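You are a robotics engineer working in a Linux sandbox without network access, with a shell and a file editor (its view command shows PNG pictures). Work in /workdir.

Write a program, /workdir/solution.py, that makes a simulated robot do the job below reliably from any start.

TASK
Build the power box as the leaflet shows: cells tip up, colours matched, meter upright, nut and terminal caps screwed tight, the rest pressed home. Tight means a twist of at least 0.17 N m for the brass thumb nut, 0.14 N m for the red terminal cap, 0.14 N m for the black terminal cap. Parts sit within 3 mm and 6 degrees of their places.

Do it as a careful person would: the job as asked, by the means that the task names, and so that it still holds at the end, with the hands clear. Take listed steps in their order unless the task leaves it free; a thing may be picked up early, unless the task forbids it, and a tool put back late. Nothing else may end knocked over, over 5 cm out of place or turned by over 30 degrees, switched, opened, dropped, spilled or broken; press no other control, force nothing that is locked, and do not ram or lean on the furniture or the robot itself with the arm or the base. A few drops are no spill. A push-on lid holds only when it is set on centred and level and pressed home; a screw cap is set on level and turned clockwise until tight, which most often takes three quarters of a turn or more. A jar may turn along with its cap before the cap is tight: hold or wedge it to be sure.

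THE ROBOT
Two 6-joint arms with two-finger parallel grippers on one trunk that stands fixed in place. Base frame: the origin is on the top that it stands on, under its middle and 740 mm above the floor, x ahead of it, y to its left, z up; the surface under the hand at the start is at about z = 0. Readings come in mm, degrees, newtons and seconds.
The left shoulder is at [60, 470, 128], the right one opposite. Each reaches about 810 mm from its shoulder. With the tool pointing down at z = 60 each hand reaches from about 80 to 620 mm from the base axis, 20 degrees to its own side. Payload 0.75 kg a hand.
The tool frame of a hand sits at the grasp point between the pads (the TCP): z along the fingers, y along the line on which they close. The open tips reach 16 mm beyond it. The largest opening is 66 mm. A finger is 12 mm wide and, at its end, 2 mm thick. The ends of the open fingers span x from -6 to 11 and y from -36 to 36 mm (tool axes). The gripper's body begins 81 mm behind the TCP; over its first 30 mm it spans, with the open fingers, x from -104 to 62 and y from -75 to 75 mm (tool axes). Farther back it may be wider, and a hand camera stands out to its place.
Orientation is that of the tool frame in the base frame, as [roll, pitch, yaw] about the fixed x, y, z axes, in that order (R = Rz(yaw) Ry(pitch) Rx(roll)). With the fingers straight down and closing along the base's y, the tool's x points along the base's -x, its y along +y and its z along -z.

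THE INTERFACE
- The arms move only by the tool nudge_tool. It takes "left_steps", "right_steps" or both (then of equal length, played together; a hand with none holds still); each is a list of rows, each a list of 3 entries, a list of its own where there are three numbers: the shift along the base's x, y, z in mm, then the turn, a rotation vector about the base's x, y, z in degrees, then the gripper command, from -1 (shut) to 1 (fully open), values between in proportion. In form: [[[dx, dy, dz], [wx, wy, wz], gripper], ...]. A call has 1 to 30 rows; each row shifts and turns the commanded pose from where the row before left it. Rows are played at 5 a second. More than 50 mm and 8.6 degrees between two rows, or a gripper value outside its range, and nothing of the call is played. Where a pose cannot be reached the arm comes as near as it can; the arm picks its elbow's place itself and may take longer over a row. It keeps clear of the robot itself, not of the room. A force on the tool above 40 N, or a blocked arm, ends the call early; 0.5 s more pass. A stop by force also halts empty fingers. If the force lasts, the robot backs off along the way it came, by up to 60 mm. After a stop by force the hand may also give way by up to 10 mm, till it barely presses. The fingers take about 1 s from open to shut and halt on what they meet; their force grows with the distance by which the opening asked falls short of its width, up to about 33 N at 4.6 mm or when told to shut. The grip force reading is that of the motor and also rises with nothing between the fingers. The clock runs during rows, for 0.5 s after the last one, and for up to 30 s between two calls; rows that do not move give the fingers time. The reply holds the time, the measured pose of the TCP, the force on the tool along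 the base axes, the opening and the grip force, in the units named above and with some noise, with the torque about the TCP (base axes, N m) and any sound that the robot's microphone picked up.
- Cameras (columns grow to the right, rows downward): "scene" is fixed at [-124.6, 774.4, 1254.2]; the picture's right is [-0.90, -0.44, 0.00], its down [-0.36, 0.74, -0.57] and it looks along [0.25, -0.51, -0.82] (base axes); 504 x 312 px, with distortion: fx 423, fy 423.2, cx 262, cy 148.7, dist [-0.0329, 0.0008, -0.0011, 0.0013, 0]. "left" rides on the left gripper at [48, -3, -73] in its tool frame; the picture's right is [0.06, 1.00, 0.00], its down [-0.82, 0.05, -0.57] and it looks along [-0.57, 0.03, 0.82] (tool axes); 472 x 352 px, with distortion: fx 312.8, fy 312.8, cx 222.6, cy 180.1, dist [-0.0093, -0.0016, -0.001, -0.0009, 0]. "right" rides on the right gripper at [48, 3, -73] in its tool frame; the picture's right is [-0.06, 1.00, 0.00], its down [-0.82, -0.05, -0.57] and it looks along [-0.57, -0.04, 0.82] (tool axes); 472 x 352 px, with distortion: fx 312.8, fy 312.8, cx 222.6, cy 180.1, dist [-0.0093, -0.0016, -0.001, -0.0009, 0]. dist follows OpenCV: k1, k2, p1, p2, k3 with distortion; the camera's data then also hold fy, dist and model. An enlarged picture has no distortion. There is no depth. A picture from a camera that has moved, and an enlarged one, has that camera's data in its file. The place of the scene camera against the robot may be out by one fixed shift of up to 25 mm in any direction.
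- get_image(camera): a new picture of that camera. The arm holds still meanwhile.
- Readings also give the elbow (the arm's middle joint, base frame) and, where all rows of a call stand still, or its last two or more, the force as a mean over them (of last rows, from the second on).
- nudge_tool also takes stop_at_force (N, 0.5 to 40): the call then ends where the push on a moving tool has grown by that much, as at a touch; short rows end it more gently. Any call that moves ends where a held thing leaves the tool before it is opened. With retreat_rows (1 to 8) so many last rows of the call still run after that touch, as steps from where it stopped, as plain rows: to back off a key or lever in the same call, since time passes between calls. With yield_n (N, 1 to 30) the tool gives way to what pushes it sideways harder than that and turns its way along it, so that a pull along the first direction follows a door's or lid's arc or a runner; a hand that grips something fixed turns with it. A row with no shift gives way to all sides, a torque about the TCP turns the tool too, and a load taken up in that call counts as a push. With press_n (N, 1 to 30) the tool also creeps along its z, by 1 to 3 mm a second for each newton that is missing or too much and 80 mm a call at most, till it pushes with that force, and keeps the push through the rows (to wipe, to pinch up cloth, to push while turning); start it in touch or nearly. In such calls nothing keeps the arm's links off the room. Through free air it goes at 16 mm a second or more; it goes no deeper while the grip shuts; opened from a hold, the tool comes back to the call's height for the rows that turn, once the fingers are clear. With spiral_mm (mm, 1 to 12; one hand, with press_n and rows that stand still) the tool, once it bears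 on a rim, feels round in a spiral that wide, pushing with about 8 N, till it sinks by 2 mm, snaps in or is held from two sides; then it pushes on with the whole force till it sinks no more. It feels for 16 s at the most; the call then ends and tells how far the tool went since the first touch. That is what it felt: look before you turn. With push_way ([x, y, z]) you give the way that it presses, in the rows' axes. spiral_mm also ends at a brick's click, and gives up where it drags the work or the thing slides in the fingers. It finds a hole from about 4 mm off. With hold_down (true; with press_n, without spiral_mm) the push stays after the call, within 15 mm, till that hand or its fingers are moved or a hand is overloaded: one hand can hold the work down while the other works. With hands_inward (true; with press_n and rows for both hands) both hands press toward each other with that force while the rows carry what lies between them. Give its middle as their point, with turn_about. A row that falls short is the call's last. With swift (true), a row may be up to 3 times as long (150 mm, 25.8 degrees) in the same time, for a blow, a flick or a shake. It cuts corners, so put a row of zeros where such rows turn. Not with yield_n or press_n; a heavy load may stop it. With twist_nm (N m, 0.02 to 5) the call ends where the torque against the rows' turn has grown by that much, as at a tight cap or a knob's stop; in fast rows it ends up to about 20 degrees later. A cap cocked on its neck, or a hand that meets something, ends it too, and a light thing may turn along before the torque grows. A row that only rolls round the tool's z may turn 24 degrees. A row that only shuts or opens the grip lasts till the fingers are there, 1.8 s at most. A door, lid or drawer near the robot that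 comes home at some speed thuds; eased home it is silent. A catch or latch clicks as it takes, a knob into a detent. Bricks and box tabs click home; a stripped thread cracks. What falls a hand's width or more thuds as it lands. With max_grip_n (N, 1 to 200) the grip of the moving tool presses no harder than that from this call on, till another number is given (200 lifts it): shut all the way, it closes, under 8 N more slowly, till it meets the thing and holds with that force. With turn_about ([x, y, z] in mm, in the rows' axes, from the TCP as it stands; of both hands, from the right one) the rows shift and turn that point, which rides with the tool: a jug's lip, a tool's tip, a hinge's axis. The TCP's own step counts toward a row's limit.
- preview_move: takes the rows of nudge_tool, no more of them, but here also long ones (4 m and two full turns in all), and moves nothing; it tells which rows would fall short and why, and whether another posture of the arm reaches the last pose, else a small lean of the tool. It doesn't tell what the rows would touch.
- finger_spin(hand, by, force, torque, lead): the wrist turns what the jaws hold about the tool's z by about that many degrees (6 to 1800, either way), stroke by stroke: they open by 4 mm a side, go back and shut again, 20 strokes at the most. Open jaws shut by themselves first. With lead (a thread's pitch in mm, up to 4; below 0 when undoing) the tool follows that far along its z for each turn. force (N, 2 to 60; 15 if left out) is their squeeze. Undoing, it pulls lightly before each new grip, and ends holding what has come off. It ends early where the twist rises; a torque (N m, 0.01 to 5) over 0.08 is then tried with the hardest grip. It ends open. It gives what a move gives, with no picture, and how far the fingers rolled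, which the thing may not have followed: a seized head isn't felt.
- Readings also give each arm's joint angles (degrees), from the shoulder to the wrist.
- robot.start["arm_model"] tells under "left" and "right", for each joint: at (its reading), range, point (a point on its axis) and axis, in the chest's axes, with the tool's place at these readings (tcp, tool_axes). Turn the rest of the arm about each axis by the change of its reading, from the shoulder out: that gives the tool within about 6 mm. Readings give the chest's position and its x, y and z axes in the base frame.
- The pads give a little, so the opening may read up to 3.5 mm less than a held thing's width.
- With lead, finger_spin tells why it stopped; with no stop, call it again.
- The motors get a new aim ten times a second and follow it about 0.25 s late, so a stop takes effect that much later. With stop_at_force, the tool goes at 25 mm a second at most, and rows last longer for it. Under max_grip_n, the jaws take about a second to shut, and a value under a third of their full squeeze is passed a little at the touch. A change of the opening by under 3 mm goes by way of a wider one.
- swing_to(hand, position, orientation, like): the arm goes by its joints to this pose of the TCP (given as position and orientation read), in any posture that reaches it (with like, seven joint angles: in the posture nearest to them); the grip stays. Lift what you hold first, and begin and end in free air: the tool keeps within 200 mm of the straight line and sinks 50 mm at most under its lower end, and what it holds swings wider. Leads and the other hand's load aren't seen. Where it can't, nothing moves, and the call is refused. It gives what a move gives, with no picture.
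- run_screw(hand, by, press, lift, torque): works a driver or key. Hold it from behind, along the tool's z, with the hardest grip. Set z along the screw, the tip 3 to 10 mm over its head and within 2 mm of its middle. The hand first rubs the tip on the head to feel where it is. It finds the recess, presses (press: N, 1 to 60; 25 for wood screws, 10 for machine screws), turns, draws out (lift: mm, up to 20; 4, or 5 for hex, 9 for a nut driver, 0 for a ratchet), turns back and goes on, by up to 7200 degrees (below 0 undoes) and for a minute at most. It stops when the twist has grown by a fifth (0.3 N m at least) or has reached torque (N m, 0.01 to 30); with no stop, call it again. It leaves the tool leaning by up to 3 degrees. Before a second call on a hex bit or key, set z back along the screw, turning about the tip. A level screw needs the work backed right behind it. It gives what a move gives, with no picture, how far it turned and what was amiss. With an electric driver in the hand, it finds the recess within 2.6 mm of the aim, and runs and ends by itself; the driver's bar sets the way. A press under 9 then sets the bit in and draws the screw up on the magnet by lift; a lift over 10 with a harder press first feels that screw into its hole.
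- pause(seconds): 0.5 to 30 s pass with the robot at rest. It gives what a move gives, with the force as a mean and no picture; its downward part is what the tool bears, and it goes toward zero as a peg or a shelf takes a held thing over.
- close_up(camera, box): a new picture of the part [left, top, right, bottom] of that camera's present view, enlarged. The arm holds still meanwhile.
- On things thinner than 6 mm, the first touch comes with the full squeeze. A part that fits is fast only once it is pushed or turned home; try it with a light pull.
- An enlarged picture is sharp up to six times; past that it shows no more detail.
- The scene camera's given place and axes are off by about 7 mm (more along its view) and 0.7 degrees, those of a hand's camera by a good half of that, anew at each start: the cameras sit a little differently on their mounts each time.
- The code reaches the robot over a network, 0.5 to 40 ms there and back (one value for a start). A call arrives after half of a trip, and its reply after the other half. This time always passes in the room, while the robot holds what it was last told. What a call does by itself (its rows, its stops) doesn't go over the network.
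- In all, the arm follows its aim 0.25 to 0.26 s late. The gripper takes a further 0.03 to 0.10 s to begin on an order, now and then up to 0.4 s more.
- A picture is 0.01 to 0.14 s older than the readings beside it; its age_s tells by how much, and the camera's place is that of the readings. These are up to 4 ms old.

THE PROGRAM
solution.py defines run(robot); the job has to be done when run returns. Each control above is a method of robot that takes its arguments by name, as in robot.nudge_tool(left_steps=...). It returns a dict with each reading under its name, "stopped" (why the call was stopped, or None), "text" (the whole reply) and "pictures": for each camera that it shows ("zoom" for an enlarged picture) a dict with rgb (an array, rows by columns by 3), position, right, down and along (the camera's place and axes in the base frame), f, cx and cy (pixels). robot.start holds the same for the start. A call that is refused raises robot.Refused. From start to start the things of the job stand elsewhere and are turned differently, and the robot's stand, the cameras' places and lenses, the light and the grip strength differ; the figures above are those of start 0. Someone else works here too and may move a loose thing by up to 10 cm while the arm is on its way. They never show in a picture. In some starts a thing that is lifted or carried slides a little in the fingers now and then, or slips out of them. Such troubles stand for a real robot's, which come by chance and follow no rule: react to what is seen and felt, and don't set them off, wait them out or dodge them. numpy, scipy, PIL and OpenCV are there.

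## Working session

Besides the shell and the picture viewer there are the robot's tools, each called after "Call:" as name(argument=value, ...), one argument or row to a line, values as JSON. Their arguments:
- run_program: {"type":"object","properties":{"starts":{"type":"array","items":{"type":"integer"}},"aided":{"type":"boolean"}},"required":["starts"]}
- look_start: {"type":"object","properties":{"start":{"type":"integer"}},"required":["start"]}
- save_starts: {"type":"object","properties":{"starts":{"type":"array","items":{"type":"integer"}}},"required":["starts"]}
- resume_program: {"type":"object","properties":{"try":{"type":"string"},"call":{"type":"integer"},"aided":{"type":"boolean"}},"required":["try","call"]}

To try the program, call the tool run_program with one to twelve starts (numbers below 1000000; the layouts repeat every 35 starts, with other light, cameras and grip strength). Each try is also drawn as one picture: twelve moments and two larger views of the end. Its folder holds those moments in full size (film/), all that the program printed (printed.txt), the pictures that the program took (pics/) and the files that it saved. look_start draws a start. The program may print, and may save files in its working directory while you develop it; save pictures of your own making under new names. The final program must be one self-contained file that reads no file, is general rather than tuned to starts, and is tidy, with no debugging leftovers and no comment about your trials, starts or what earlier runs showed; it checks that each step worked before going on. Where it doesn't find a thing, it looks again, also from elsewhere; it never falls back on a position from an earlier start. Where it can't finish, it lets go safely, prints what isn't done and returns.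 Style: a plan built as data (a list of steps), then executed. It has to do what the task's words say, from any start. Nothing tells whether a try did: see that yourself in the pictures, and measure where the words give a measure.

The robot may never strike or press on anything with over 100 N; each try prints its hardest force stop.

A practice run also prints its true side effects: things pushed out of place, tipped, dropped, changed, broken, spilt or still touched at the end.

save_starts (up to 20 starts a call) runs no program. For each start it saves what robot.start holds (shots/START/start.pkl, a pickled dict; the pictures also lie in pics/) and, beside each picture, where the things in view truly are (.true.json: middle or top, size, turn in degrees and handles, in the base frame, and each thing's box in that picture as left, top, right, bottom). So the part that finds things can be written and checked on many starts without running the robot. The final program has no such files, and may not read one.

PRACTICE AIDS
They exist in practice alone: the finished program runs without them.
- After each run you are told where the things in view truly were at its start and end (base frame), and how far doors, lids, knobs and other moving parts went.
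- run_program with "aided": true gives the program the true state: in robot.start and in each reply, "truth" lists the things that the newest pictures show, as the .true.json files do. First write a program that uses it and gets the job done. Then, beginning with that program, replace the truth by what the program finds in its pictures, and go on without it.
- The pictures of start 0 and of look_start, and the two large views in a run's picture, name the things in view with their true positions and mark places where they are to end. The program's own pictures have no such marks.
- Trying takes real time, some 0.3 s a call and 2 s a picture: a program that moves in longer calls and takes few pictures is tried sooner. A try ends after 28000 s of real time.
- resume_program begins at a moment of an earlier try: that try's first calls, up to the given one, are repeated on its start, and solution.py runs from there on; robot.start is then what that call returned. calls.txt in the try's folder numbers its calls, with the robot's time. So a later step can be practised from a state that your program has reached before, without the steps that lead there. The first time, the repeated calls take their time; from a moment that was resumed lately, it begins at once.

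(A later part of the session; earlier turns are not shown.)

```bash
cd /workdir && wc -l src/*.py && cat src/l_skills.py
```

```text
   142 src/a_geom.py
   130 src/b_shape.py
    58 src/c_jaws.py
    53 src/c_parts.py
   233 src/d_vision.py
   277 src/e_arm.py
    59 src/f_calib.py
    94 src/g_kinds.py
   119 src/h_bench.py
    14 src/head.py
   123 src/i_route.py
   192 src/j_find.py
   220 src/k_scout.py
    37 src/kin0.py
   423 src/l_skills.py
    20 src/m_plan.py
   128 src/old_geom.py
    22 src/x_debug.py
    54 src/x_simple.py
    70 src/x_truth.py
  2468 total
# ---------------------------------------------------------------- taking, carrying and laying down

class Handler:
    def __init__(self, bench, scout):
        self.bench, self.scout, self.shunned, self.latest = bench, scout, [], None

    def locate(self, arm, thing):
        """Checks a loose part from close by; tells whether it lies about as was thought."""
        bench, others, before = self.bench, self.bench.bodies(thing), thing.T
        chart = Chart(arm.look(thing.middle, 2 * thing.shape.radius + 40), others)
        found = examine(bench, chart, thing.kind, thing.T, others, 12)
        sightings = [Thing(thing.kind, found.T, found.score + 0.06)]
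        if min(found.score, thing.score) < SURE and thing.kind in SMALL:
            sightings += [identify(bench, chart, kinds, patch, others) for patch, kinds in leads(chart, SMALL)]
        best = max((other for other in sightings if other and norm(other.middle - thing.middle) < 35),
                   key=lambda other: other.score, default=Thing(thing.kind, before, 0.0))
        LOG("  locate", thing.kind.name, "view", chart.view.number, found.score, found.share, "known", thing.score, "best", best.kind.name, best.score, change_between(before, best.T, thing.shape.middle))  #DBG
        FIT(chart.view, best.kind, best.T)  #DBG
        if best.kind is not thing.kind or best.score < max(0.38, 1 - thing.score):
            self.scout.refuted.append(thing)
            raise Lost(thing, "is not where it was seen")
        alike = (best.T @ pose(rz(turn)) for turn in range(0, 360, thing.kind.period))
        thing.T, thing.score = min(alike, key=lambda T: norm(gap(before, T)[1])), max(thing.score, best.score)
        change = change_between(before, thing.T, thing.shape.middle)
        return norm(change[:3]) < 12 and norm(change[3:]) < 12

    def pick(self, thing, leg):
        """Grips a part; tells False if it lies otherwise than the leg was planned for."""
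        arm, bench = leg.arm, self.bench
        arm.grip = min(leg.width + 12, WIDEST)
        self.shunned.append((arm, thing.T @ leg.pick))
        bench.travel(arm, arm.joints_for(bench.hover(arm, thing.T @ leg.pick, 40)), rest=1)
        if not self.locate(arm, thing):
            self.shunned.pop()
            return False
        goal = thing.T @ leg.pick
        goal = shift(z=max(0.0, -lowest_point(goal))) @ goal
        arm.follow(arm.line(bench.hover(arm, goal, 30)))
        arm.follow(arm.line(goal @ shift(z=-1)), pace=0.3)
        arm.settle(goal, 0.9, 1.5, 1.2, PAD)
        others = bench.bodies(thing)
        chart = Chart(arm.look(thing.middle, 2 * thing.shape.radius + 6), others)
        found = examine(bench, chart, thing.kind, thing.T, others, 2)
        LOG("  between view", chart.view.number, found.score, found.share, change_between(thing.T, found.T, thing.shape.middle))  #DBG
        FIT(chart.view, thing.kind, found.T)  #DBG
        if found.score < 0.25:
            raise Failed(f"the {thing.kind.name} is not between the fingers")
        thing.T = found.T @ leg.pick @ inv(leg.release)
        arm.open(0)
        LOG("  gripped", arm.opening, "of", leg.width)  #DBG
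        if not -4.5 < arm.opening - leg.width < 2:
            arm.open(min(leg.width + 12, WIDEST))
            raise Failed(f"the fingers missed the {thing.kind.name}")
        self.shunned.pop()
        arm.held, arm.hold, arm.bite = thing, inv(arm.tool) @ thing.T, arm.opening
        return True

    def gauge(self, arm):
        """Measures how the part sits in the fingers, in which it may have slid or swivelled.
        The picture does not show its distance, so a slide is taken to have gone straight up or down."""
        thing, tool, others = arm.held, arm.tool, self.bench.bodies()
        shape, guess, pad = thing.shape, tool @ arm.hold, apply(inv(arm.hold), PAD)
        view, axes = arm.look(apply(guess, shape.middle), 2 * shape.radius + 14), tool[:3, :3] @ swing(EZ, SIGHT)

        def prior(slide, swivel):
            return spread((slide, 1, 1 if shape is HOOD else 0.02), 99, axes) + spread(99, (0.5, swivel, 2), tool)

        found = fit([view], shape, guess, prior(1, 0.7), others, reaches=(14, 8, 4))
        starts = sorted((slid(view, shape, moved(guess, pad, np.append([0, 0, 0], tool[:3, 1] * turn)), 10, others)
                         for turn in range(-30, 31, 6)), key=lambda start: -start[1])
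        loose = max((fit([view], shape, T, prior(5, 15), others, reaches=(14, 8, 4, 3)) for T, _ in starts[:3]),
                    key=lambda other: other.score)
        LOG("  gauge view", view.number, found.score, found.count, change_between(arm.hold, inv(tool) @ found.T, pad), "loose", loose.score, change_between(arm.hold, inv(tool) @ loose.T, pad))  #DBG
        T = found.T
        if loose.score > 1.15 * found.score + 0.02:
            slide = change_between(guess, loose.T, pad)[:3] @ axes[:, 0]
            T = shift(*(axes[:, 2] * slide * axes[2, 0] * axes[2, 2] / (axes[2, 0] ** 2 + 0.1))) @ loose.T
            T = fit([view], shape, T, prior(1, 2), others, reaches=(8, 4)).T
        if thing.kind.dial:
            turned = fit([view], shape, dialled(view, thing.kind, T), spread(0.1, (0.3, 0.3, 3), T), others, reaches=(6, 3)).T
            LOG("  dial", gap(T, turned)[1])  #DBG
            T = turned
        FIT(view, thing.kind, T)  #DBG
        arm.hold = inv(tool) @ T

    def withdraw(self, arm, distance):
        """Lifts a hand that has a load, and draws an empty one back."""
        way = EZ if arm.held else -arm.tool[:3, 2]
        stations = arm.line(shift(*(way * distance)) @ arm.tool)
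        arm.follow(stations[:1] + [q for q in stations[1:] if arm.leeway(q) > -6], 0.3)

    def put(self, arm, target):
        """Lays the held part down on the table."""
        thing, bench = arm.held, self.bench
        bench.travel(arm, arm.joints_for(bench.hover(arm, target @ inv(arm.hold), 25)), 1, arm.line(shift(z=25) @ arm.tool))
        self.gauge(arm)
        goal, point = target @ inv(arm.hold), apply(arm.hold, thing.shape.middle)
        arm.follow(arm.line(shift(z=7) @ goal), pace=0.3)
        arm.settle(goal, 5, 2, 0.6, point, sinking=True)
        arm.sink(arm.tool[2, 3] - goal[2, 3] + 3)
        thing.T = pose(target[:3, :3], [*(arm.tool @ arm.hold)[:2, 3], target[2, 3]])
        LOG("  put", PS(arm.tool @ arm.hold), PS(target))  #DBG
        arm.release(12)
        self.withdraw(arm, 40)

    def lay_aside(self, arm):
        """Lays the held part down where its present hold allows it."""
        thing, choices, cloud = arm.held, [], self.bench.cloud()
        for (place, room), R, yaw, spin in itertools.product(free_places(self.bench, thing), thing.kind.stands, range(0, 360, 30),
                                                             range(0, 360, 30 if thing.kind.round else thing.kind.period)):
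            target = thing.kind.resting(rz(yaw) @ R, *place) @ pose(rz(spin))
            tool = target @ inv(arm.hold)
            q = arm.joints_for(tool)
            if arm.leeway(q) > 5 and lowest_point(tool) > -1 and abs(tool[2, 1]) < 0.3 and tool[2, 2] < -0.4 and trunk_room(tool) > 20:
                choices.append((angle(tool[:3, 2], -EZ) + 40 * (R is not UPRIGHT) + 900 / room + np.abs(q - arm.q).max() / 10, target))
        for _, target in sorted(choices, key=lambda choice: choice[0]):
            if self.bench.room(cloud, target @ inv(arm.hold), arm.opening + 12) > 5:
                return self.put(arm, target)
        raise Failed(f"there is no place to lay the {thing.kind.name} down")

    def make_room(self, thing, goal, cost):
        """Moves a neighbour aside that hinders the taking of a part; tells whether it did."""
        bench = self.bench
        near = {other: other.shape.distance(apply(inv(other.T), [thing.middle]))[0] for other in bench.standing(thing)
                if other.kind.grips and not other.carrier}
        for other in sorted((other for other in near if near[other] < 130), key=near.get)[:3]:
            if next_leg(bench, thing, goal, self.shunned, [other]).cost + 2 * LEG_COST < cost:
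                for place in places_aside(bench, other, thing):
                    leg = next_leg(bench, other, place, self.shunned)
                    if leg.last:
                        if self.pick(other, leg):
                            self.put(leg.arm, place)
                        return True
        return False

    def fetch(self, site):
        """Gets a part into a hand that can bring it to its place, changing the grip on the table if need be."""
        name = site.step.part
        for _ in range(9):
            loose = [thing for thing in self.scout.ranked(name) if thing.carrier is None]
            if not loose:
                self.scout.search(name)
                continue
            thing = min(loose, key=lambda thing: (thing is not self.latest, thing.T[2, 2] < 0.9, -self.bench.elbow_room(thing)))
            leg = next_leg(self.bench, thing, site.frame, self.shunned)
            if leg.cost > 3.5 * LEG_COST and self.make_room(thing, site.frame, leg.cost):
                continue
            if leg.arm is None:
                raise Failed(f"no hand can take the {name} to its place")
            if thing.shape is HOOD and leg.last:
                site.come_over(leg.arm, shift(z=25) @ site.frame @ leg.release)
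            self.latest = thing
            if self.pick(thing, leg):
                if leg.last:
                    return leg.arm
                self.put(leg.arm, leg.target)
        raise Failed(f"no good hold of the {name} was got")


# ---------------------------------------------------------------- fitting a part into its place

class Site:
    """The place of one part in the box. Heights count from where the part is home."""

    def __init__(self, handler, step):
        self.handler, self.bench, self.step = handler, handler.bench, step
        self.carrier, self.kind = self.bench.named(step.onto)[0], KINDS[step.part]
        self.thing = self.arm = self.grasp = None

    @property
    def frame(self):
        return self.carrier.T @ shift(*self.step.place)

    def offset(self):
        return inv(self.frame) @ self.arm.tool @ self.arm.hold

    def height(self):
        return self.offset()[2, 3]

    def tool(self, height, aside=(0, 0)):
        return self.frame @ shift(*aside, height) @ inv(self.arm.hold)

    def latched(self):
        return self.step.snaps and [sound for sound in self.arm.heard if sound != "thud"][-1:] == ["snap"]

    def sight(self, strict=False):
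        """Measures where the base or the hood is, as this hand's camera has it."""
        arm, carrier = self.arm, self.carrier
        view = arm.look()
        others = self.bench.bodies(carrier) + ([(arm.held.shape, arm.tool @ arm.hold)] if arm.held else [])
        found = fit([view], carrier.shape, carrier.T, spread((3, 3, 1), (0.3, 0.3, 1.5)), others)
        if found.score < 0.45:
            start = max((slid(view, carrier.shape, carrier.T @ pose(rz(turn)), 12, others) for turn in (-4, -2, 0, 2, 4)),
                        key=lambda start: start[1])[0]
            again = fit([view], carrier.shape, carrier.T, spread((10, 10, 1), (0.3, 0.3, 4)), others, start=start)
            found = max(found, again, key=lambda found: found.score)
        LOG("  sight view", view.number, found.score, found.count, change_between(carrier.T, found.T, self.step.place), PS(found.T))  #DBG
        FIT(view, carrier.kind, found.T)  #DBG
        if found.count > 40 and found.score > 0.3:
            carrier.T = found.T
        elif found.count > 40 and strict:
            raise Lost(carrier, "has been moved")

    def come_over(self, arm, tool, first=()):
        """Goes to a tool pose over the box, making sure from a safe height that the box is still there."""
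        self.arm, q = arm, arm.joints_for(tool)
        for high in raised(arm, q, apply(self.carrier.T, self.carrier.shape.high)[2] + 12)[-1:]:
            self.bench.travel(arm, high, 1, first)
            before, first = self.carrier.T, ()
            self.sight(strict=True)
            q = arm.joints_for(self.carrier.T @ inv(before) @ tool)
        self.bench.travel(arm, q, 1, first)
        self.sight(strict=True)

    def insert(self, arm):
        self.arm, step, bench = arm, self.step, self.bench
        self.check_hold()
        self.come_over(arm, bench.hover(arm, self.tool(step.depth), 25), arm.line(shift(z=25) @ arm.tool))
        self.handler.gauge(arm)
        self.check_hold()
        arm.follow(arm.line(self.tool(max(self.height() - 4, step.depth + 15))))
        arm.follow(arm.line(self.tool(step.depth + 7)), pace=0.3)
        self.enter()
        self.thing, self.grasp = arm.held, inv(arm.hold)
        self.thing.own, self.thing.carrier, self.thing.score = shift(*step.place), self.carrier, 1.0
        arm.release(4)
        self.handler.withdraw(arm, 45)

    def check_hold(self):
        room = self.bench.room(self.bench.cloud(), self.tool(max(0, self.step.depth - 6)), self.arm.opening)
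        if room < -4 or self.arm.leeway(self.arm.joints_for(self.tool(0))) < -6:
            raise Failed(f"the {self.step.part} cannot be brought to its place as it is held")

    def enter(self):
        """Taps the held part down where its hole most likely is, till it goes in and home."""
        arm, step, scale = self.arm, self.step, max(1.0, self.kind.shape.radius / 55)
        ray = (inv(self.frame) @ arm.tool)[:3, :3] @ SIGHT
        places = square(0, 16, 0.25).reshape(-1, 2)
        odds = (1 + (norm(places) ** 2 - 0.5 * (places @ unit(ray[:2])) ** 2) / 3) ** -2.5
        for attempt in range(12):
            self.handler.gauge(arm)
            self.sight()
            point, level, aside = arm.hold[:3, 3], min(self.height(), step.depth), places[odds.argmax()] * scale
            arm.settle(self.tool(level, aside), 0.55 * scale, 1, 1.2 / scale, point, sinking=True)
            LOG("  over", PS(self.offset()), aside)  #DBG
            WITNESS(self, arm, "over")  #DBG
            arm.heard.clear()
            arm.sink(self.height() - level + 5)
            if self.height() > level - 3.5:
                arm.push(4, point)
            if self.height() > level - 3.5 and attempt % 5 == 4:
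                arm.send([arm.q])
                arm.send(rest=10, press_n=8, spiral_mm=4, push_way=[0, 0, -1])
                arm.aim = arm.q + arm.sag(arm.q)
                LOG("  spiralled")  #DBG
            LOG("  SUNK", step.part, attempt, step.depth - self.height(), PS(self.offset()))  #DBG
            if self.height() < step.depth - 3.5 and self.seat(point):
                return
            offset = self.offset()[:3, 3]
            odds *= 1 - 0.75 * np.exp(-0.5 * (norm(places - offset[:2] / scale) / 0.6) ** 2)
            if offset[2] > step.depth + 1.5:
                arm.hold = shift(*(SIGHT * min(offset[2] - step.depth - 1, 4) * -0.7 * ray[2])) @ arm.hold
            arm.sink(-5)
        raise Failed(f"the {step.part} did not go in")

    def seat(self, point):
        """Pushes the part on, harder where it halts too early; tells whether it got as far as it should."""
        arm, step, force = self.arm, self.step, 4.0
        while force < (16 if step.snaps else 8) and not (self.latched() and self.height() < 4):
            before = self.height()
            arm.push(force, point, self.tool(max(0, before - 6), self.offset()[:2, 3]) if before > 3 and not step.twist else None)
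            LOG("  pushed", force, PS(self.offset()), arm.bearing())  #DBG
            if self.height() > before - 1 or self.height() < -3:
                force += 3.5 if step.snaps or (self.height() > 6 and not step.twist) else np.inf
        arm.send([arm.q])
        self.handler.gauge(arm)
        self.sight()
        LOG("  entered", PS(self.offset()), arm.heard)  #DBG
        WITNESS(self, arm, "in")  #DBG
        return self.height() < (step.depth - 3 if step.twist or self.latched() else 5.5) and norm(self.offset()[:2, 3]) < 6

    def inspect(self):
        """The pose of the fitted part, counted from home."""
        self.sight()
        shape, others = self.kind.shape, self.bench.bodies(self.thing)
        view = self.arm.look(self.thing.middle, 2 * shape.radius + 25)
        found = max((fit([view], shape, self.frame @ shift(z=height), spread((0.2, 0.2, 3), 4), others, reaches=(12, 7, 4), ground=None)
                     for height in np.arange(0, self.step.depth + 1, 3)), key=lambda found: found.score)
        T = found.T
        if self.kind.dial:
            T = fit([view], shape, dialled(view, self.kind, T), spread(0.3, (0.3, 0.3, 3), T), others, reaches=(6, 3)).T
        LOG("  INSPECT", self.step.part, "view", view.number, found.score, found.count, PS(inv(self.frame) @ T), self.arm.heard)  #DBG
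        FIT(view, self.kind, T)  #DBG
        WITNESS(self, self.arm, "after")  #DBG
        return inv(self.frame) @ T

    def press(self):
        """Presses on the part's top with the shut fingers."""
        arm, top = self.arm, apply(self.frame, self.kind.shape.high[2] * EZ)
        tip = TIP_CORNERS.mean(0) - 4 * EX * np.clip(5 * arm.tool[2, 0], -1, 1)
        tool = pose(arm.tool[:3, :3], top - arm.tool[:3, :3] @ tip)
        arm.follow(arm.line(shift(z=20) @ tool), pace=0.5)
        arm.open(0)
        arm.follow(arm.line(shift(z=10) @ tool), pace=0.4)
        arm.settle(tool, 1.2, 2, 3, tip, sinking=True)
        arm.heard.clear()
        arm.sink(arm.tool[2, 3] - tool[2, 3] + 2)
        for force in (6, 11, 15):
            if not self.latched():
                arm.push(force, tip)
        LOG("  PRESSED", self.step.part, apply(arm.tool, tip) - top, arm.heard)  #DBG
        arm.send([arm.q])
        self.handler.withdraw(arm, 35)

    def upright(self, arm, height, roll):
        """Joint positions with the fingers around the part's rim, as straight down as the arm's reach allows."""
        point = apply(self.frame, self.kind.grips[0].point + EZ * height)
        tools = [pose(rot(arm.outward(point) * lean) @ DOWN, point) @ shift(z=5.5 - TIP) for lean in np.arange(0, 8, 0.25)]
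        q = arm.joints_for(np.array(tools))
        return np.append(q[np.argmax(np.minimum(q[:, 2], JOINT_LOW[2])), :5], roll)

    def screw(self, height):
        """Turns a nut or cap down its thread, stroke by stroke, till it is tight."""
        arm = max(self.bench.arms, key=lambda arm: 10 * (arm is self.arm) - max(norm(self.frame[:3, 3] - SHOULDER[arm.hand]), 480))
        arm.grip = width = self.kind.grips[0].width + 8
        self.come_over(arm, arm.tool_at(self.upright(arm, height + 25, -160)))
        arm.follow([self.upright(arm, height + 20, -160)])
        arm.follow([self.upright(arm, height + 1, -160)], pace=0.3)
        for stroke in range(16):
            arm.settle(arm.tool_at(self.upright(arm, height, arm.q[5])), 0.9, 1.2, 0.9, 10 * EZ, tries=5)
            arm.open(0)
            arm.push(1.5, 10 * EZ, rows=1)
            start, tight = arm.q[5], self.wind()
            height = max(0.0, height - (arm.q[5] - start) / 360)
            LOG("  stroke", stroke, arm.q[5] - start, "w", arm.opening, "Mz", arm.torque[2], "h", height, apply(inv(self.frame), arm.tool[:3, 3]), arm.heard)  #DBG
            if arm.torque[2] > 0.1:
                arm.send([arm.q])
            arm.open(width)
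            WITNESS(self, arm, "stroke")  #DBG
            if tight:
                return self.handler.withdraw(arm, 40)
            arm.roll(-163 - arm.q[5])
            self.sight()
        raise Failed(f"the {self.step.part} did not get tight")

    def wind(self):
        """One stroke: fast while the thread runs free, and by small steps once it grips. Tells whether it is tight."""
        arm, twists, need = self.arm, [], self.step.twist
        while arm.aim[5] < 158:
            if not twists or (len(twists) > 3 and max(twists[-3:]) < 0.1):
                twists = [0.0]
                arm.roll(163 - arm.aim[5], twist_nm=0.06)
                continue
            arm.roll(8)
            twists.append((arm.torque[2] + np.radians(arm.aim[5] - arm.q[5]) * STIFFNESS[5]) / 2)
            LOG("   twist", arm.q[5], arm.torque[2], np.radians(arm.aim[5] - arm.q[5]) * STIFFNESS[5])  #DBG
            if np.mean(twists[-2:]) > 1.6 * need + 0.06 or (len(twists) > 8 and min(twists[-8:]) > need + 0.06):
                return True
        return False

    def complete(self):
        if self.kind.shape is HOOD:
            self.press()
            WITNESS(self, self.arm, "after")  #DBG
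            return
        offset = self.inspect()
        if self.step.twist:
            self.screw(np.clip(offset[2, 3], 0, self.step.depth - 5))
            self.inspect()
        elif offset[2, 3] > 3.5 or (self.step.snaps and not self.latched()):
            self.press()
            self.inspect()

    def revisit(self):
        """Presses a fitted part home once more."""
        self.arm.grip = 0
        self.come_over(self.arm, shift(z=45) @ self.frame @ self.grasp)
        self.press()


class Builder:
    def __init__(self, robot):
        self.heard, self.sites = [], {}
        self.arms = [Arm(robot, hand, self.heard) for hand in HANDS]
        self.bench = Bench(self.arms)
        self.scout = Scout(self.bench, Counter([step.part for step in PLAN] + ["base", "tray"]))
        self.handler = Handler(self.bench, self.scout)

    def prepare(self):
        for arm in self.arms:
            arm.follow([arm.home])
            arm.parked = True
        self.scout.calibrate()
        self.scout.survey(self.scout.stock)

    def recover(self, trouble):
        for arm in self.arms:
            if not arm.parked and lowest_point(arm.tool, arm.load) < 150:
                self.handler.withdraw(arm, 35)
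        if isinstance(trouble, Lost):
            self.scout.recover(trouble.thing)
        else:
            for arm in self.arms:
                if arm.held:
                    self.handler.lay_aside(arm)

    def carry_out(self, step):
        site = self.sites[step.part] = Site(self.handler, step)
        trouble = None
        self.handler.shunned.clear()
        for _ in range(7):
            try:
                if trouble:
                    self.recover(trouble)
                if site.thing is None:
                    site.insert(next((arm for arm in self.arms if arm.held), None) or self.handler.fetch(site))
                return site.complete()
            except Failed as error:
                trouble = error
                LOG("TROUBLE", error)  #DBG
        raise trouble
```

```bash
cd /workdir && cat src/e_arm.py src/g_kinds.py src/m_plan.py
```

```text
# ---------------------------------------------------------------- one arm with its gripper and camera

ROW_SHIFT, ROW_TURN = 46.0, 8.2
PARKED = np.array([0.0, -12, 95, -15, 90, 90])           # the left arm out of the way, its camera facing the work
LAG = np.array([0.14, 0.22, 0.37, 0.17, 0.17, 0.17])     # a moving joint without load stops this short of its aim
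STICK = np.array([0.18, 0.15, 0.2, 0.22, 0.3, 0.27])     # a joint at rest needs its aim this much farther away
SCATTER = np.array([0.1, 0.12, 0.14, 0.12, 0.15, 0.17])  # and lands this far from where it should
STIFFNESS = np.array([43, 200, 227, 78, 37, 10.4])       # N m for each radian that a joint is off its aim


class Failed(Exception):
    """A step did not work this time."""


class Lost(Failed):
    """A thing is no longer where it was known to be."""

    def __init__(self, thing, how):
        super().__init__(f"the {thing.kind.name} {how}")
        self.thing = thing


class Arm:
    """Poses are true ones: errors holds what corrects the joint readings, the tool and the camera's mount."""

    def __init__(self, robot, hand, heard):
        self.robot, self.hand, self.side = robot, hand, 1 if hand == "left" else -1
        self.errors, self.gains, self.grip = np.zeros(18), np.ones(3), WIDEST
        self.held, self.hold, self.bite, self.heard = None, None, 0.0, heard
        self.home, self.parked, self.wall = PARKED * [self.side, 1, 1, self.side, 1, self.side], False, 100.0
        self.note(robot.start)
        self.aim, self.axis = self.q.copy(), self.order(self.q)[:3, 2]
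        self.lens = View(robot.start["pictures"][hand])
        self.given_mount = inv(fk(hand, self.q)) @ self.lens.read
        self.lens.q, self.lens.opening = self.q, WIDEST
        self.adopt(self.lens)

    def note(self, reply):
        reading = {key[len(self.hand) + 1:]: value for key, value in reply.items() if key.startswith(self.hand + "_")}
        self.reply, self.opening = reply, reading["opening"]
        self.force, self.torque = np.array(reading["force"]), np.array(reading["torque"])
        self.stopped = reply.get("stopped") or "out of reach" * ("hand out of reach" in reply.get("text", ""))
        self.q = np.delete(reading["joint angles"], 2) * SENSE[self.hand]
        self.refine(pose(Rotation.from_euler("xyz", reading["orientation"], degrees=True).as_matrix(), reading["position"]))

    def refine(self, read_tool):
        q = ik(self.hand, read_tool)
        if np.abs(q - self.q).max() < 6:
            self.q = q

    def tool_at(self, q, errors=None):
        errors = self.errors if errors is None else errors
        return fk(self.hand, q + errors[:6]) @ nudge(errors[6:12])

    def mount(self, errors=None):
        return nudge((self.errors if errors is None else errors)[12:]) @ self.given_mount

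    def joints_for(self, T):
        return ik(self.hand, T @ inv(nudge(self.errors[6:12]))) - self.errors[:6]

    def outward(self, point):
        """The axis about which the tool leans away from the shoulder."""
        return np.cross(unit((point - SHOULDER[self.hand]) * [1, 1, 0]), EZ)

    def leeway(self, q):
        """Degrees that are left to the nearest end of a joint's range, or till the upper arm backs into a wall."""
        backing = self.side * UPPER_ARM * np.sin(np.radians(q[..., :2])).prod(-1)
        return np.minimum(np.minimum(q - JOINT_LOW, JOINT_HIGH - q).min(-1), (self.wall - backing - 46) / 4)

    @property
    def tool(self):
        return self.tool_at(self.q)

    @property
    def load(self):
        """Shape and pose in the tool frame of what the hand holds."""
        return self.held and (self.held.shape, self.hold)

    @property
    def command(self):
        return float(np.clip(self.grip / WIDEST * 2 - 1, -1, 1))

    def sag(self, q):
        """How far the arm's weight turns each joint from what it is told."""
        elbow, wrist, tool = links(self.hand, q)
        elbow, wrist, hand = (np.array([elbow, wrist, wrist + 80 * tool[:3, 2]]) - SHOULDER[self.hand]) @ rz(q[0])[:, 0]
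        return np.array([0, (4 * hand + 3 * elbow + wrist) / 2550, (hand - elbow) / 800, 0, (hand - wrist) / 800, 0])

    def lag(self, q):
        """How far short of its aim friction stops each joint; at the shoulder it grows with the load."""
        return LAG + 0.55 * self.sag(q) * np.eye(6)[1]

    def bearing(self):
        """The force with which the tool bears down, after a move downward."""
        lever = links(self.hand, self.q)[1] - SHOULDER[self.hand]
        return -(np.cross(lever, self.force) + self.torque) @ rz(self.q[0])[:, 1] / norm(lever[:2]) - 3.2

    def order(self, aim):
        """The pose to ask for so that the joints aim at these angles."""
        return fk(self.hand, aim - self.sag(aim))

    def listen(self, reply):
        for line in reply["text"].splitlines():
            self.heard += re.findall("snap|pop|thud|crack", line) if line.startswith("heard: ") else []
        return reply

    def call(self, control, **arguments):
        self.note(self.listen(getattr(self.robot, control)(**arguments)))
        if self.stopped:
            self.aim = self.q + self.sag(self.q) * bool(self.reply["stopped"])
            self.axis = self.order(self.aim)[:3, 2]
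        TRACE(self, control, arguments)  #DBG
        if self.held and (self.opening < self.bite - 5 or "left the tool" in self.stopped):
            self.held.T = self.tool @ self.hold
            thing, self.held = self.held, None
            raise Lost(thing, "slipped out of the fingers")

    def send(self, aims=(), rest=0, **limits):
        """Plays joint aims as rows and tells whether they all ran."""
        rows, command = [], self.command
        for aim in aims:
            step, turn = gap(self.order(self.aim), self.order(aim))
            count = int(max(norm(step) / 49.5, norm(turn) / 8.5)) + 1
            rows += [[(step / count).tolist(), (turn / count).tolist(), command]] * count
            self.aim, self.axis = np.array(aim), rot(turn) @ self.axis
        rows += [[[0, 0, 0], [0, 0, 0], command]] * rest
        for first in range(0, len(rows), 30):
            self.call("nudge_tool", **{self.hand + "_steps": rows[first:first + 30]}, **limits)
            if self.stopped:
                return False
        return True

    def anchor(self, before):
        """After a move in free air, the joints' friction tells where their aims must lie."""
        went, lag, lead = self.q - before, self.lag(self.q), self.aim - self.q
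        likely = np.where(np.abs(went) > 0.2, lag * np.sign(went), np.clip(lead, -lag - STICK, lag + STICK))
        self.aim = self.q + likely + 0.65 * np.clip(lead - likely, -1.2, 1.2)
        self.axis = unit(6 * self.axis + self.order(self.aim)[:3, 2])

    def timetable(self, stations, pace=1.0):
        """One joint aim for each row on the way through the stations, easing off and in."""
        dense = np.vstack([self.q] + [np.linspace(a, b, int(np.abs(b - a).max() / 3) + 2)[1:]
                                      for a, b in zip([self.q, *stations], stations)])
        tools = [fk(self.hand, q) for q in dense]
        rows = np.cumsum([0] + [max(norm(step) / ROW_SHIFT, norm(turn) / ROW_TURN, 1e-6) / pace
                                for step, turn in map(gap, tools, tools[1:])])
        count = int(rows[-1] + 2.05) if rows[-1] > 0.4 else 1
        speeds = np.minimum.reduce([np.ones(count), 0.6 + np.arange(count), 0.35 + 0.65 * np.arange(count)[::-1]])
        marks = np.cumsum(speeds) / speeds.sum() * rows[-1]
        return np.column_stack([np.interp(marks, rows, column) for column in dense.T])

    def follow(self, stations, pace=1.0, rest=0):
        """Goes through joint positions in free air."""
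        aims = self.timetable(stations, pace)
        before = aims[-3].copy() if len(aims) > 2 else self.q
        aims += [self.lag(q) for q in aims] * np.clip(np.diff(aims, axis=0, prepend=[self.q]) / 0.15, -1, 1)
        if not self.send(aims, rest):
            raise Failed(f"the {self.hand} arm was stopped: {self.stopped}")
        self.anchor(before)

    def line(self, T, start=None):
        """Joint positions along the straight way to a tool pose."""
        start = self.tool if start is None else start
        count = int(norm(T[:3, 3] - start[:3, 3]) / 15) + 1
        return [self.joints_for(blend(start, T, (i + 1) / count)) for i in range(count)]

    def miss(self, q, T, point):
        """Shift and turn from the tool at q to the pose T, for a point of the tool; and their slopes by joint."""
        here = self.tool_at(q)
        slopes = [change_between(here, self.tool_at(q + 0.01 * way), point) * 100 for way in np.eye(6)]
        return change_between(here, T, point), np.column_stack(slopes)

    def settle(self, T, across=0.8, up=1.5, turn=1.2, point=(0, 0, 0), sinking=False, tries=8):
        """Servos onto a pose, each time with the joints that promise most. Sinking leaves height to the shoulder."""
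        allowed = np.array([across, across, up, turn, turn, turn])
        joints = (0, 2, 3, 4, 5) if sinking else range(6)
        for _ in range(tries):
            miss, slopes = self.miss(self.q, T, point)
            if sinking:
                along = slopes[:, 1] / slopes[2, 1]
                miss, slopes = miss - along * miss[2], slopes - np.outer(along * [1, 1, 0, 1, 1, 1], slopes[2])
            LOG("   settle", miss)  #DBG
            miss, slopes = miss / allowed, slopes / allowed[:, None]
            if norm(miss[:2]) < 1 and np.abs(miss).max() < 1:
                return True
            choices = []
            for some in (list(c) for count in range(1, 7) for c in itertools.combinations(joints, count)):
                step = np.zeros(6)
                step[some] = np.linalg.lstsq(slopes[:, some], miss, rcond=None)[0]
                step = np.sign(step) * np.clip(np.abs(step), STICK, 6)
                choices.append((norm(miss - slopes @ step) ** 2 + np.sum((slopes * SCATTER)[:, some] ** 2), step))
            step, before = min(choices, key=lambda choice: choice[0])[1], self.q
            ahead = np.maximum(np.abs(step) + self.lag(before), (self.aim - before) * np.sign(step) + 0.1)
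            if not self.send([before + np.sign(step) * ahead]):
                raise Failed(f"the {self.hand} arm was stopped: {self.stopped}")
            self.anchor(before)
        return False

    def strain(self, q, force, point):
        """How far the aims must lie beyond q for a point of the tool to exert a force."""
        slopes = self.miss(q, np.eye(4), point)[1][:3]
        strain = np.degrees(np.degrees(force @ slopes) / 1000 / STIFFNESS)
        return strain + np.clip(strain, -self.lag(q), self.lag(q))

    def push(self, force, point, T=None, rows=2):
        """Presses down with a point of the tool, where it is or on the way to a pose."""
        q = self.q if T is None else self.joints_for(T)
        return self.send(np.linspace(self.aim, q + self.strain(q, -EZ * force, point), rows + 1)[1:])

    def roll(self, degrees, pace=23.0, **limits):
        """Turns the last joint alone, clockwise as the hand looks, and tells whether it got all the way."""
        count = int(abs(degrees) / pace) + 1
        self.aim = self.aim + np.eye(6)[5] * degrees
        row = [[0, 0, 0], (self.axis * degrees / count).tolist(), self.command]
        self.call("nudge_tool", **{self.hand + "_steps": [row] * count}, **limits)
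        return not self.stopped

    def sink(self, distance):
        """Lowers the tool that far or onto what it meets; by the shoulder alone, so that no other joint breaks loose."""
        level, rate = self.tool[2, 3] - distance, self.miss(self.q, self.tool, np.zeros(3))[1][2, 1]
        for extra in (0, 1, 3):
            way = np.eye(6)[1] * ((self.lag(self.q)[1] - extra / rate) * np.sign(distance) - distance / rate)
            self.send(np.linspace(self.q, self.q + way, int(abs(distance) / 5) + 3)[1:])
            left = self.tool[2, 3] - level
            LOG("   sink", distance, "left", left, "bearing", self.bearing())  #DBG
            if left * np.sign(distance) < 1.2 or self.bearing() > 1.5:
                break
            distance = left

    def release(self, slack):
        self.held = None
        self.open(min(self.opening + 1 + slack, WIDEST))

    def open(self, width):
        self.grip = width
        self.send(rest=1)

    def look(self, point=None, span=None):
        """A picture of the whole view, or of span mm around a point."""
        size = self.lens.size
        half, centre = size / 2, size / 2
        if point is not None:
            self.lens.camera = self.tool @ self.mount()
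            half = half * np.clip(span * self.lens.scale(point) / size[1], 1 / 6, 1)
            centre = np.clip(self.lens.project(point), half, size - half)
        frame = np.round(np.concatenate([centre - half, centre + half])).astype(int).tolist()
        view = View(self.listen(self.robot.close_up(camera=self.hand, box=frame))["pictures"]["zoom"])
        self.refine(view.read @ inv(self.given_mount))
        view.arm, view.q, view.opening = self, self.q, self.opening
        KEEP(self, view)  #DBG
        return self.adopt(view)

    def adopt(self, view):
        """Gives one of this arm's pictures its true camera pose and its finger mask."""
        view.camera, view.hidden = self.mount(), np.zeros_like(view.hidden)
        for hull in Jaws(view.opening).hulls():
            outline = cv2.convexHull(np.round(view.project(hull)).astype(np.int32))
            cv2.fillConvexPoly(view.hidden, outline, 1)
            cv2.polylines(view.hidden, [outline], True, 1, int(5 + view.f / 150))
        view.camera = self.tool_at(view.q) @ self.mount()
        return view

    def gazes(self, point, distances, slants):
        """Joint positions, high over the table, at which the camera looks at a point; and the camera's poses."""
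        mount, tools = self.mount(), []
        for turn, slant, roll in itertools.product(range(-75, 76, 25), slants, range(-90, 91, 45)):
            R = rz(heading(point - SHOULDER[self.hand]) + turn) @ ry(35 - slant) @ DOWN
            R = rot(R @ mount[:3, 2] * roll) @ R
            tools += [pose(R, point - R @ (mount[:3, 2] * distance + mount[:3, 3])) for distance in distances]
        tools = np.array(tools)
        q = self.joints_for(tools)
        x, y, z = np.moveaxis(tools[:, :3, :3] @ np.vstack([BODY_CORNERS, TIP_CORNERS]).T + tools[:, :3, 3:], 1, 0)
        free = (z > np.where(x > 430, 290, 190)) & (np.hypot(x, y) > 120) & (np.abs(y) < 540) & (x > 0) & (x < 540)
        safe = free.all(1) & (self.leeway(q) > 3) & (trunk_room(tools) > 25) & (q[:, 1] > -18) & (tools[:, 2, 2] < -0.5)
        return q[safe], tools[safe] @ mount


# ---------------------------------------------------------------- how the parts can be held and laid down

Grip = namedtuple("Grip", "axis width point cost")
Grasps = namedtuple("Grasps", "poses widths costs")

ROUND = 15
UPRIGHT, OVERTURNED, ON_FACE, ON_BACK, ON_LEFT, ON_RIGHT = np.eye(3), ry(180), ry(90), ry(-90), rx(90), rx(-90)


class Kind:
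    """A sort of part. Patches of the colours in marks give it away, and it looks the same after a turn by period.
    It may be found upright or as in falls, also raised to its perches."""

    def __init__(self, name, shape, marks, period=360, grips=(), falls=(), perches=()):
        self.name, self.shape, self.marks, self.period, self.grips = name, shape, marks, period, grips
        self.rests, self.perches = [UPRIGHT, *falls], perches
        self.stands = [R for R in self.rests if R is not OVERTURNED and not (R is UPRIGHT and shape is CHARGER)]
        self.round = shape.prisms[0].round
        self.dial = self.round and period > ROUND

    def resting(self, R, x, y, floor=0.0):
        """The pose with the part's middle over a place and its lowest point on the floor."""
        middle = R @ self.shape.middle
        return pose(R, (x - middle[0], y - middle[1], floor - (self.shape.corners @ R[2]).min()))

    def grasps(self):
        """Tool poses in the part's frame, in families whose members differ by the part's symmetry."""
        poses, widths, costs = [], [], []
        for grip in self.grips:
            first = -EZ if abs(grip.axis[2]) < 0.5 else EX
            turns = range(0, self.period, 15) if self.round else (0,)
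            sides = (1,) if self.round or (self.period < 360 and abs(grip.axis[2]) < 0.5) else (1, -1)
            for turn, side, lean, (bite, extra) in itertools.product(turns, sides, (-4, 4, *range(0, 360, 9)),
                                                                     ((5, 0), (2, 3), (-0.5, 7))):
                y, z = grip.axis * side, rot(grip.axis * lean) @ first
                poses.append(pose(rz(turn)) @ pose(np.column_stack([np.cross(y, z), y, z]), grip.point) @ shift(-PAD[0], 0, bite - TIP))
                widths.append(grip.width)
                costs.append(grip.cost + extra)
        spins = np.array([pose(rz(a)) for a in range(0, 360, self.period)])
        return Grasps(spins @ np.array(poses)[:, None], np.array(widths), np.array(costs))


def across(axis, width, *heights, cost=0.0):
    """Grips on the part's axis at some heights, the best first."""
    return [Grip(axis, width, EZ * z, cost + rank) for rank, z in enumerate(heights)]


NEUTRAL = (BLACK, WHITE)
KINDS = {kind.name: kind for kind in (
    Kind("base", BASE, []),
    Kind("tray", TRAY, [(CARD,)]),
    Kind("hood", HOOD, [(OLIVE,)], 360, across(EX, 12, 127)),
    Kind("cell", CELL, [(GREEN, OLIVE)], ROUND, across(EY, 18, 51, 56, 60), falls=[ON_FACE]),
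    Kind("plate", PLATE, [(ORANGE,)], 180, across(EY, 60, 6.5), perches=[10]),
    Kind("nut", NUT, [(YELLOW,)], ROUND, across(EY, 25, 10.5), falls=[ON_FACE, OVERTURNED]),
    Kind("wider nut", WIDER_NUT, [(YELLOW,)], ROUND),
    *[Kind(f"{name} fuse", fuse_shape(colour), [(colour,)], 180,
           across(EX, 9, 23, 27) + across(EY, 29, 23, 27, cost=1) + across(EZ, 33, 16.5, cost=5),
           falls=[ON_FACE, ON_LEFT, OVERTURNED]) for name, (_, colour) in FUSE_PLACES.items()],
    Kind("relay", RELAY, [NEUTRAL], 90, across(EY, 25, 24, 29), falls=[ON_FACE, OVERTURNED]),
    Kind("charger", CHARGER, [(GREEN, OLIVE), NEUTRAL], 180,
         [Grip(EX, 16, np.array([0, y, 42]), abs(y) / 10) for y in (0, -14, 14)]
         + [Grip(EZ, 55, np.array([0, y, 27.5]), abs(y) / 10) for y in (0, -14, 14)],
         falls=[ON_FACE, ON_LEFT, OVERTURNED]),
    Kind("knob", KNOB, [(ORANGE,)], ROUND, across(EY, 22, 10.5), falls=[ON_FACE]),
    Kind("outlet", OUTLET, [(BLUE,)], 180, across(EY, 36, 21), falls=[ON_FACE, OVERTURNED]),
    Kind("meter", METER, [NEUTRAL], 360, across(EY, 36, 21), falls=[ON_FACE, OVERTURNED]),
    Kind("red cap", cap_shape(RED), [(RED,)], ROUND, across(EY, 24, 10), falls=[ON_FACE]),
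    Kind("black cap", cap_shape(BLACK), [NEUTRAL], ROUND, across(EY, 24, 10), falls=[ON_FACE]))}


class Thing:
    """One part. Once it is built in, its pose is relative to what carries it."""

    def __init__(self, kind, T, score=1.0):
        self.kind, self.shape, self.own, self.carrier, self.score = kind, kind.shape, T, None, score

    @property
    def T(self):
        return self.own if self.carrier is None else self.carrier.T @ self.own

    @T.setter
    def T(self, T):
        if self.carrier is None:
            self.own = T
        else:
            self.carrier.T = T @ inv(self.own)

    @property
    def middle(self):
        return apply(self.T, self.shape.middle)


# ---------------------------------------------------------------- the plan

Step = namedtuple("Step", "part onto place depth snaps twist", defaults=(False, None))

PLAN = [
    *[Step("cell", "base", (x, y, 20), 17.5) for x, y in CELL_PLACES],
    Step("plate", "base", (-51, 0, 85), 21),
    Step("nut", "base", (-51, 0, 93), 13, twist=0.17),
    *[Step(f"{name} fuse", "base", (x, -27, 21), 11, snaps=True) for name, (x, _) in FUSE_PLACES.items()],
    *[Step("relay", "base", (x, 26, 22), 10, snaps=True) for x in (11, 44)],
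    Step("charger", "base", (80, 0, 20), 12, snaps=True),
    Step("hood", "base", (0, 0, 12), 8, snaps=True),
    Step("knob", "hood", (36, 0, 104), 12, snaps=True),
    Step("outlet", "hood", (74, -28, 90), 14, snaps=True),
    Step("meter", "hood", (74, 28, 90), 14, snaps=True),
    Step("red cap", "hood", (-70, -30, 107), 12, twist=0.14),
    Step("black cap", "hood", (-70, 30, 107), 12, twist=0.14),
]
```

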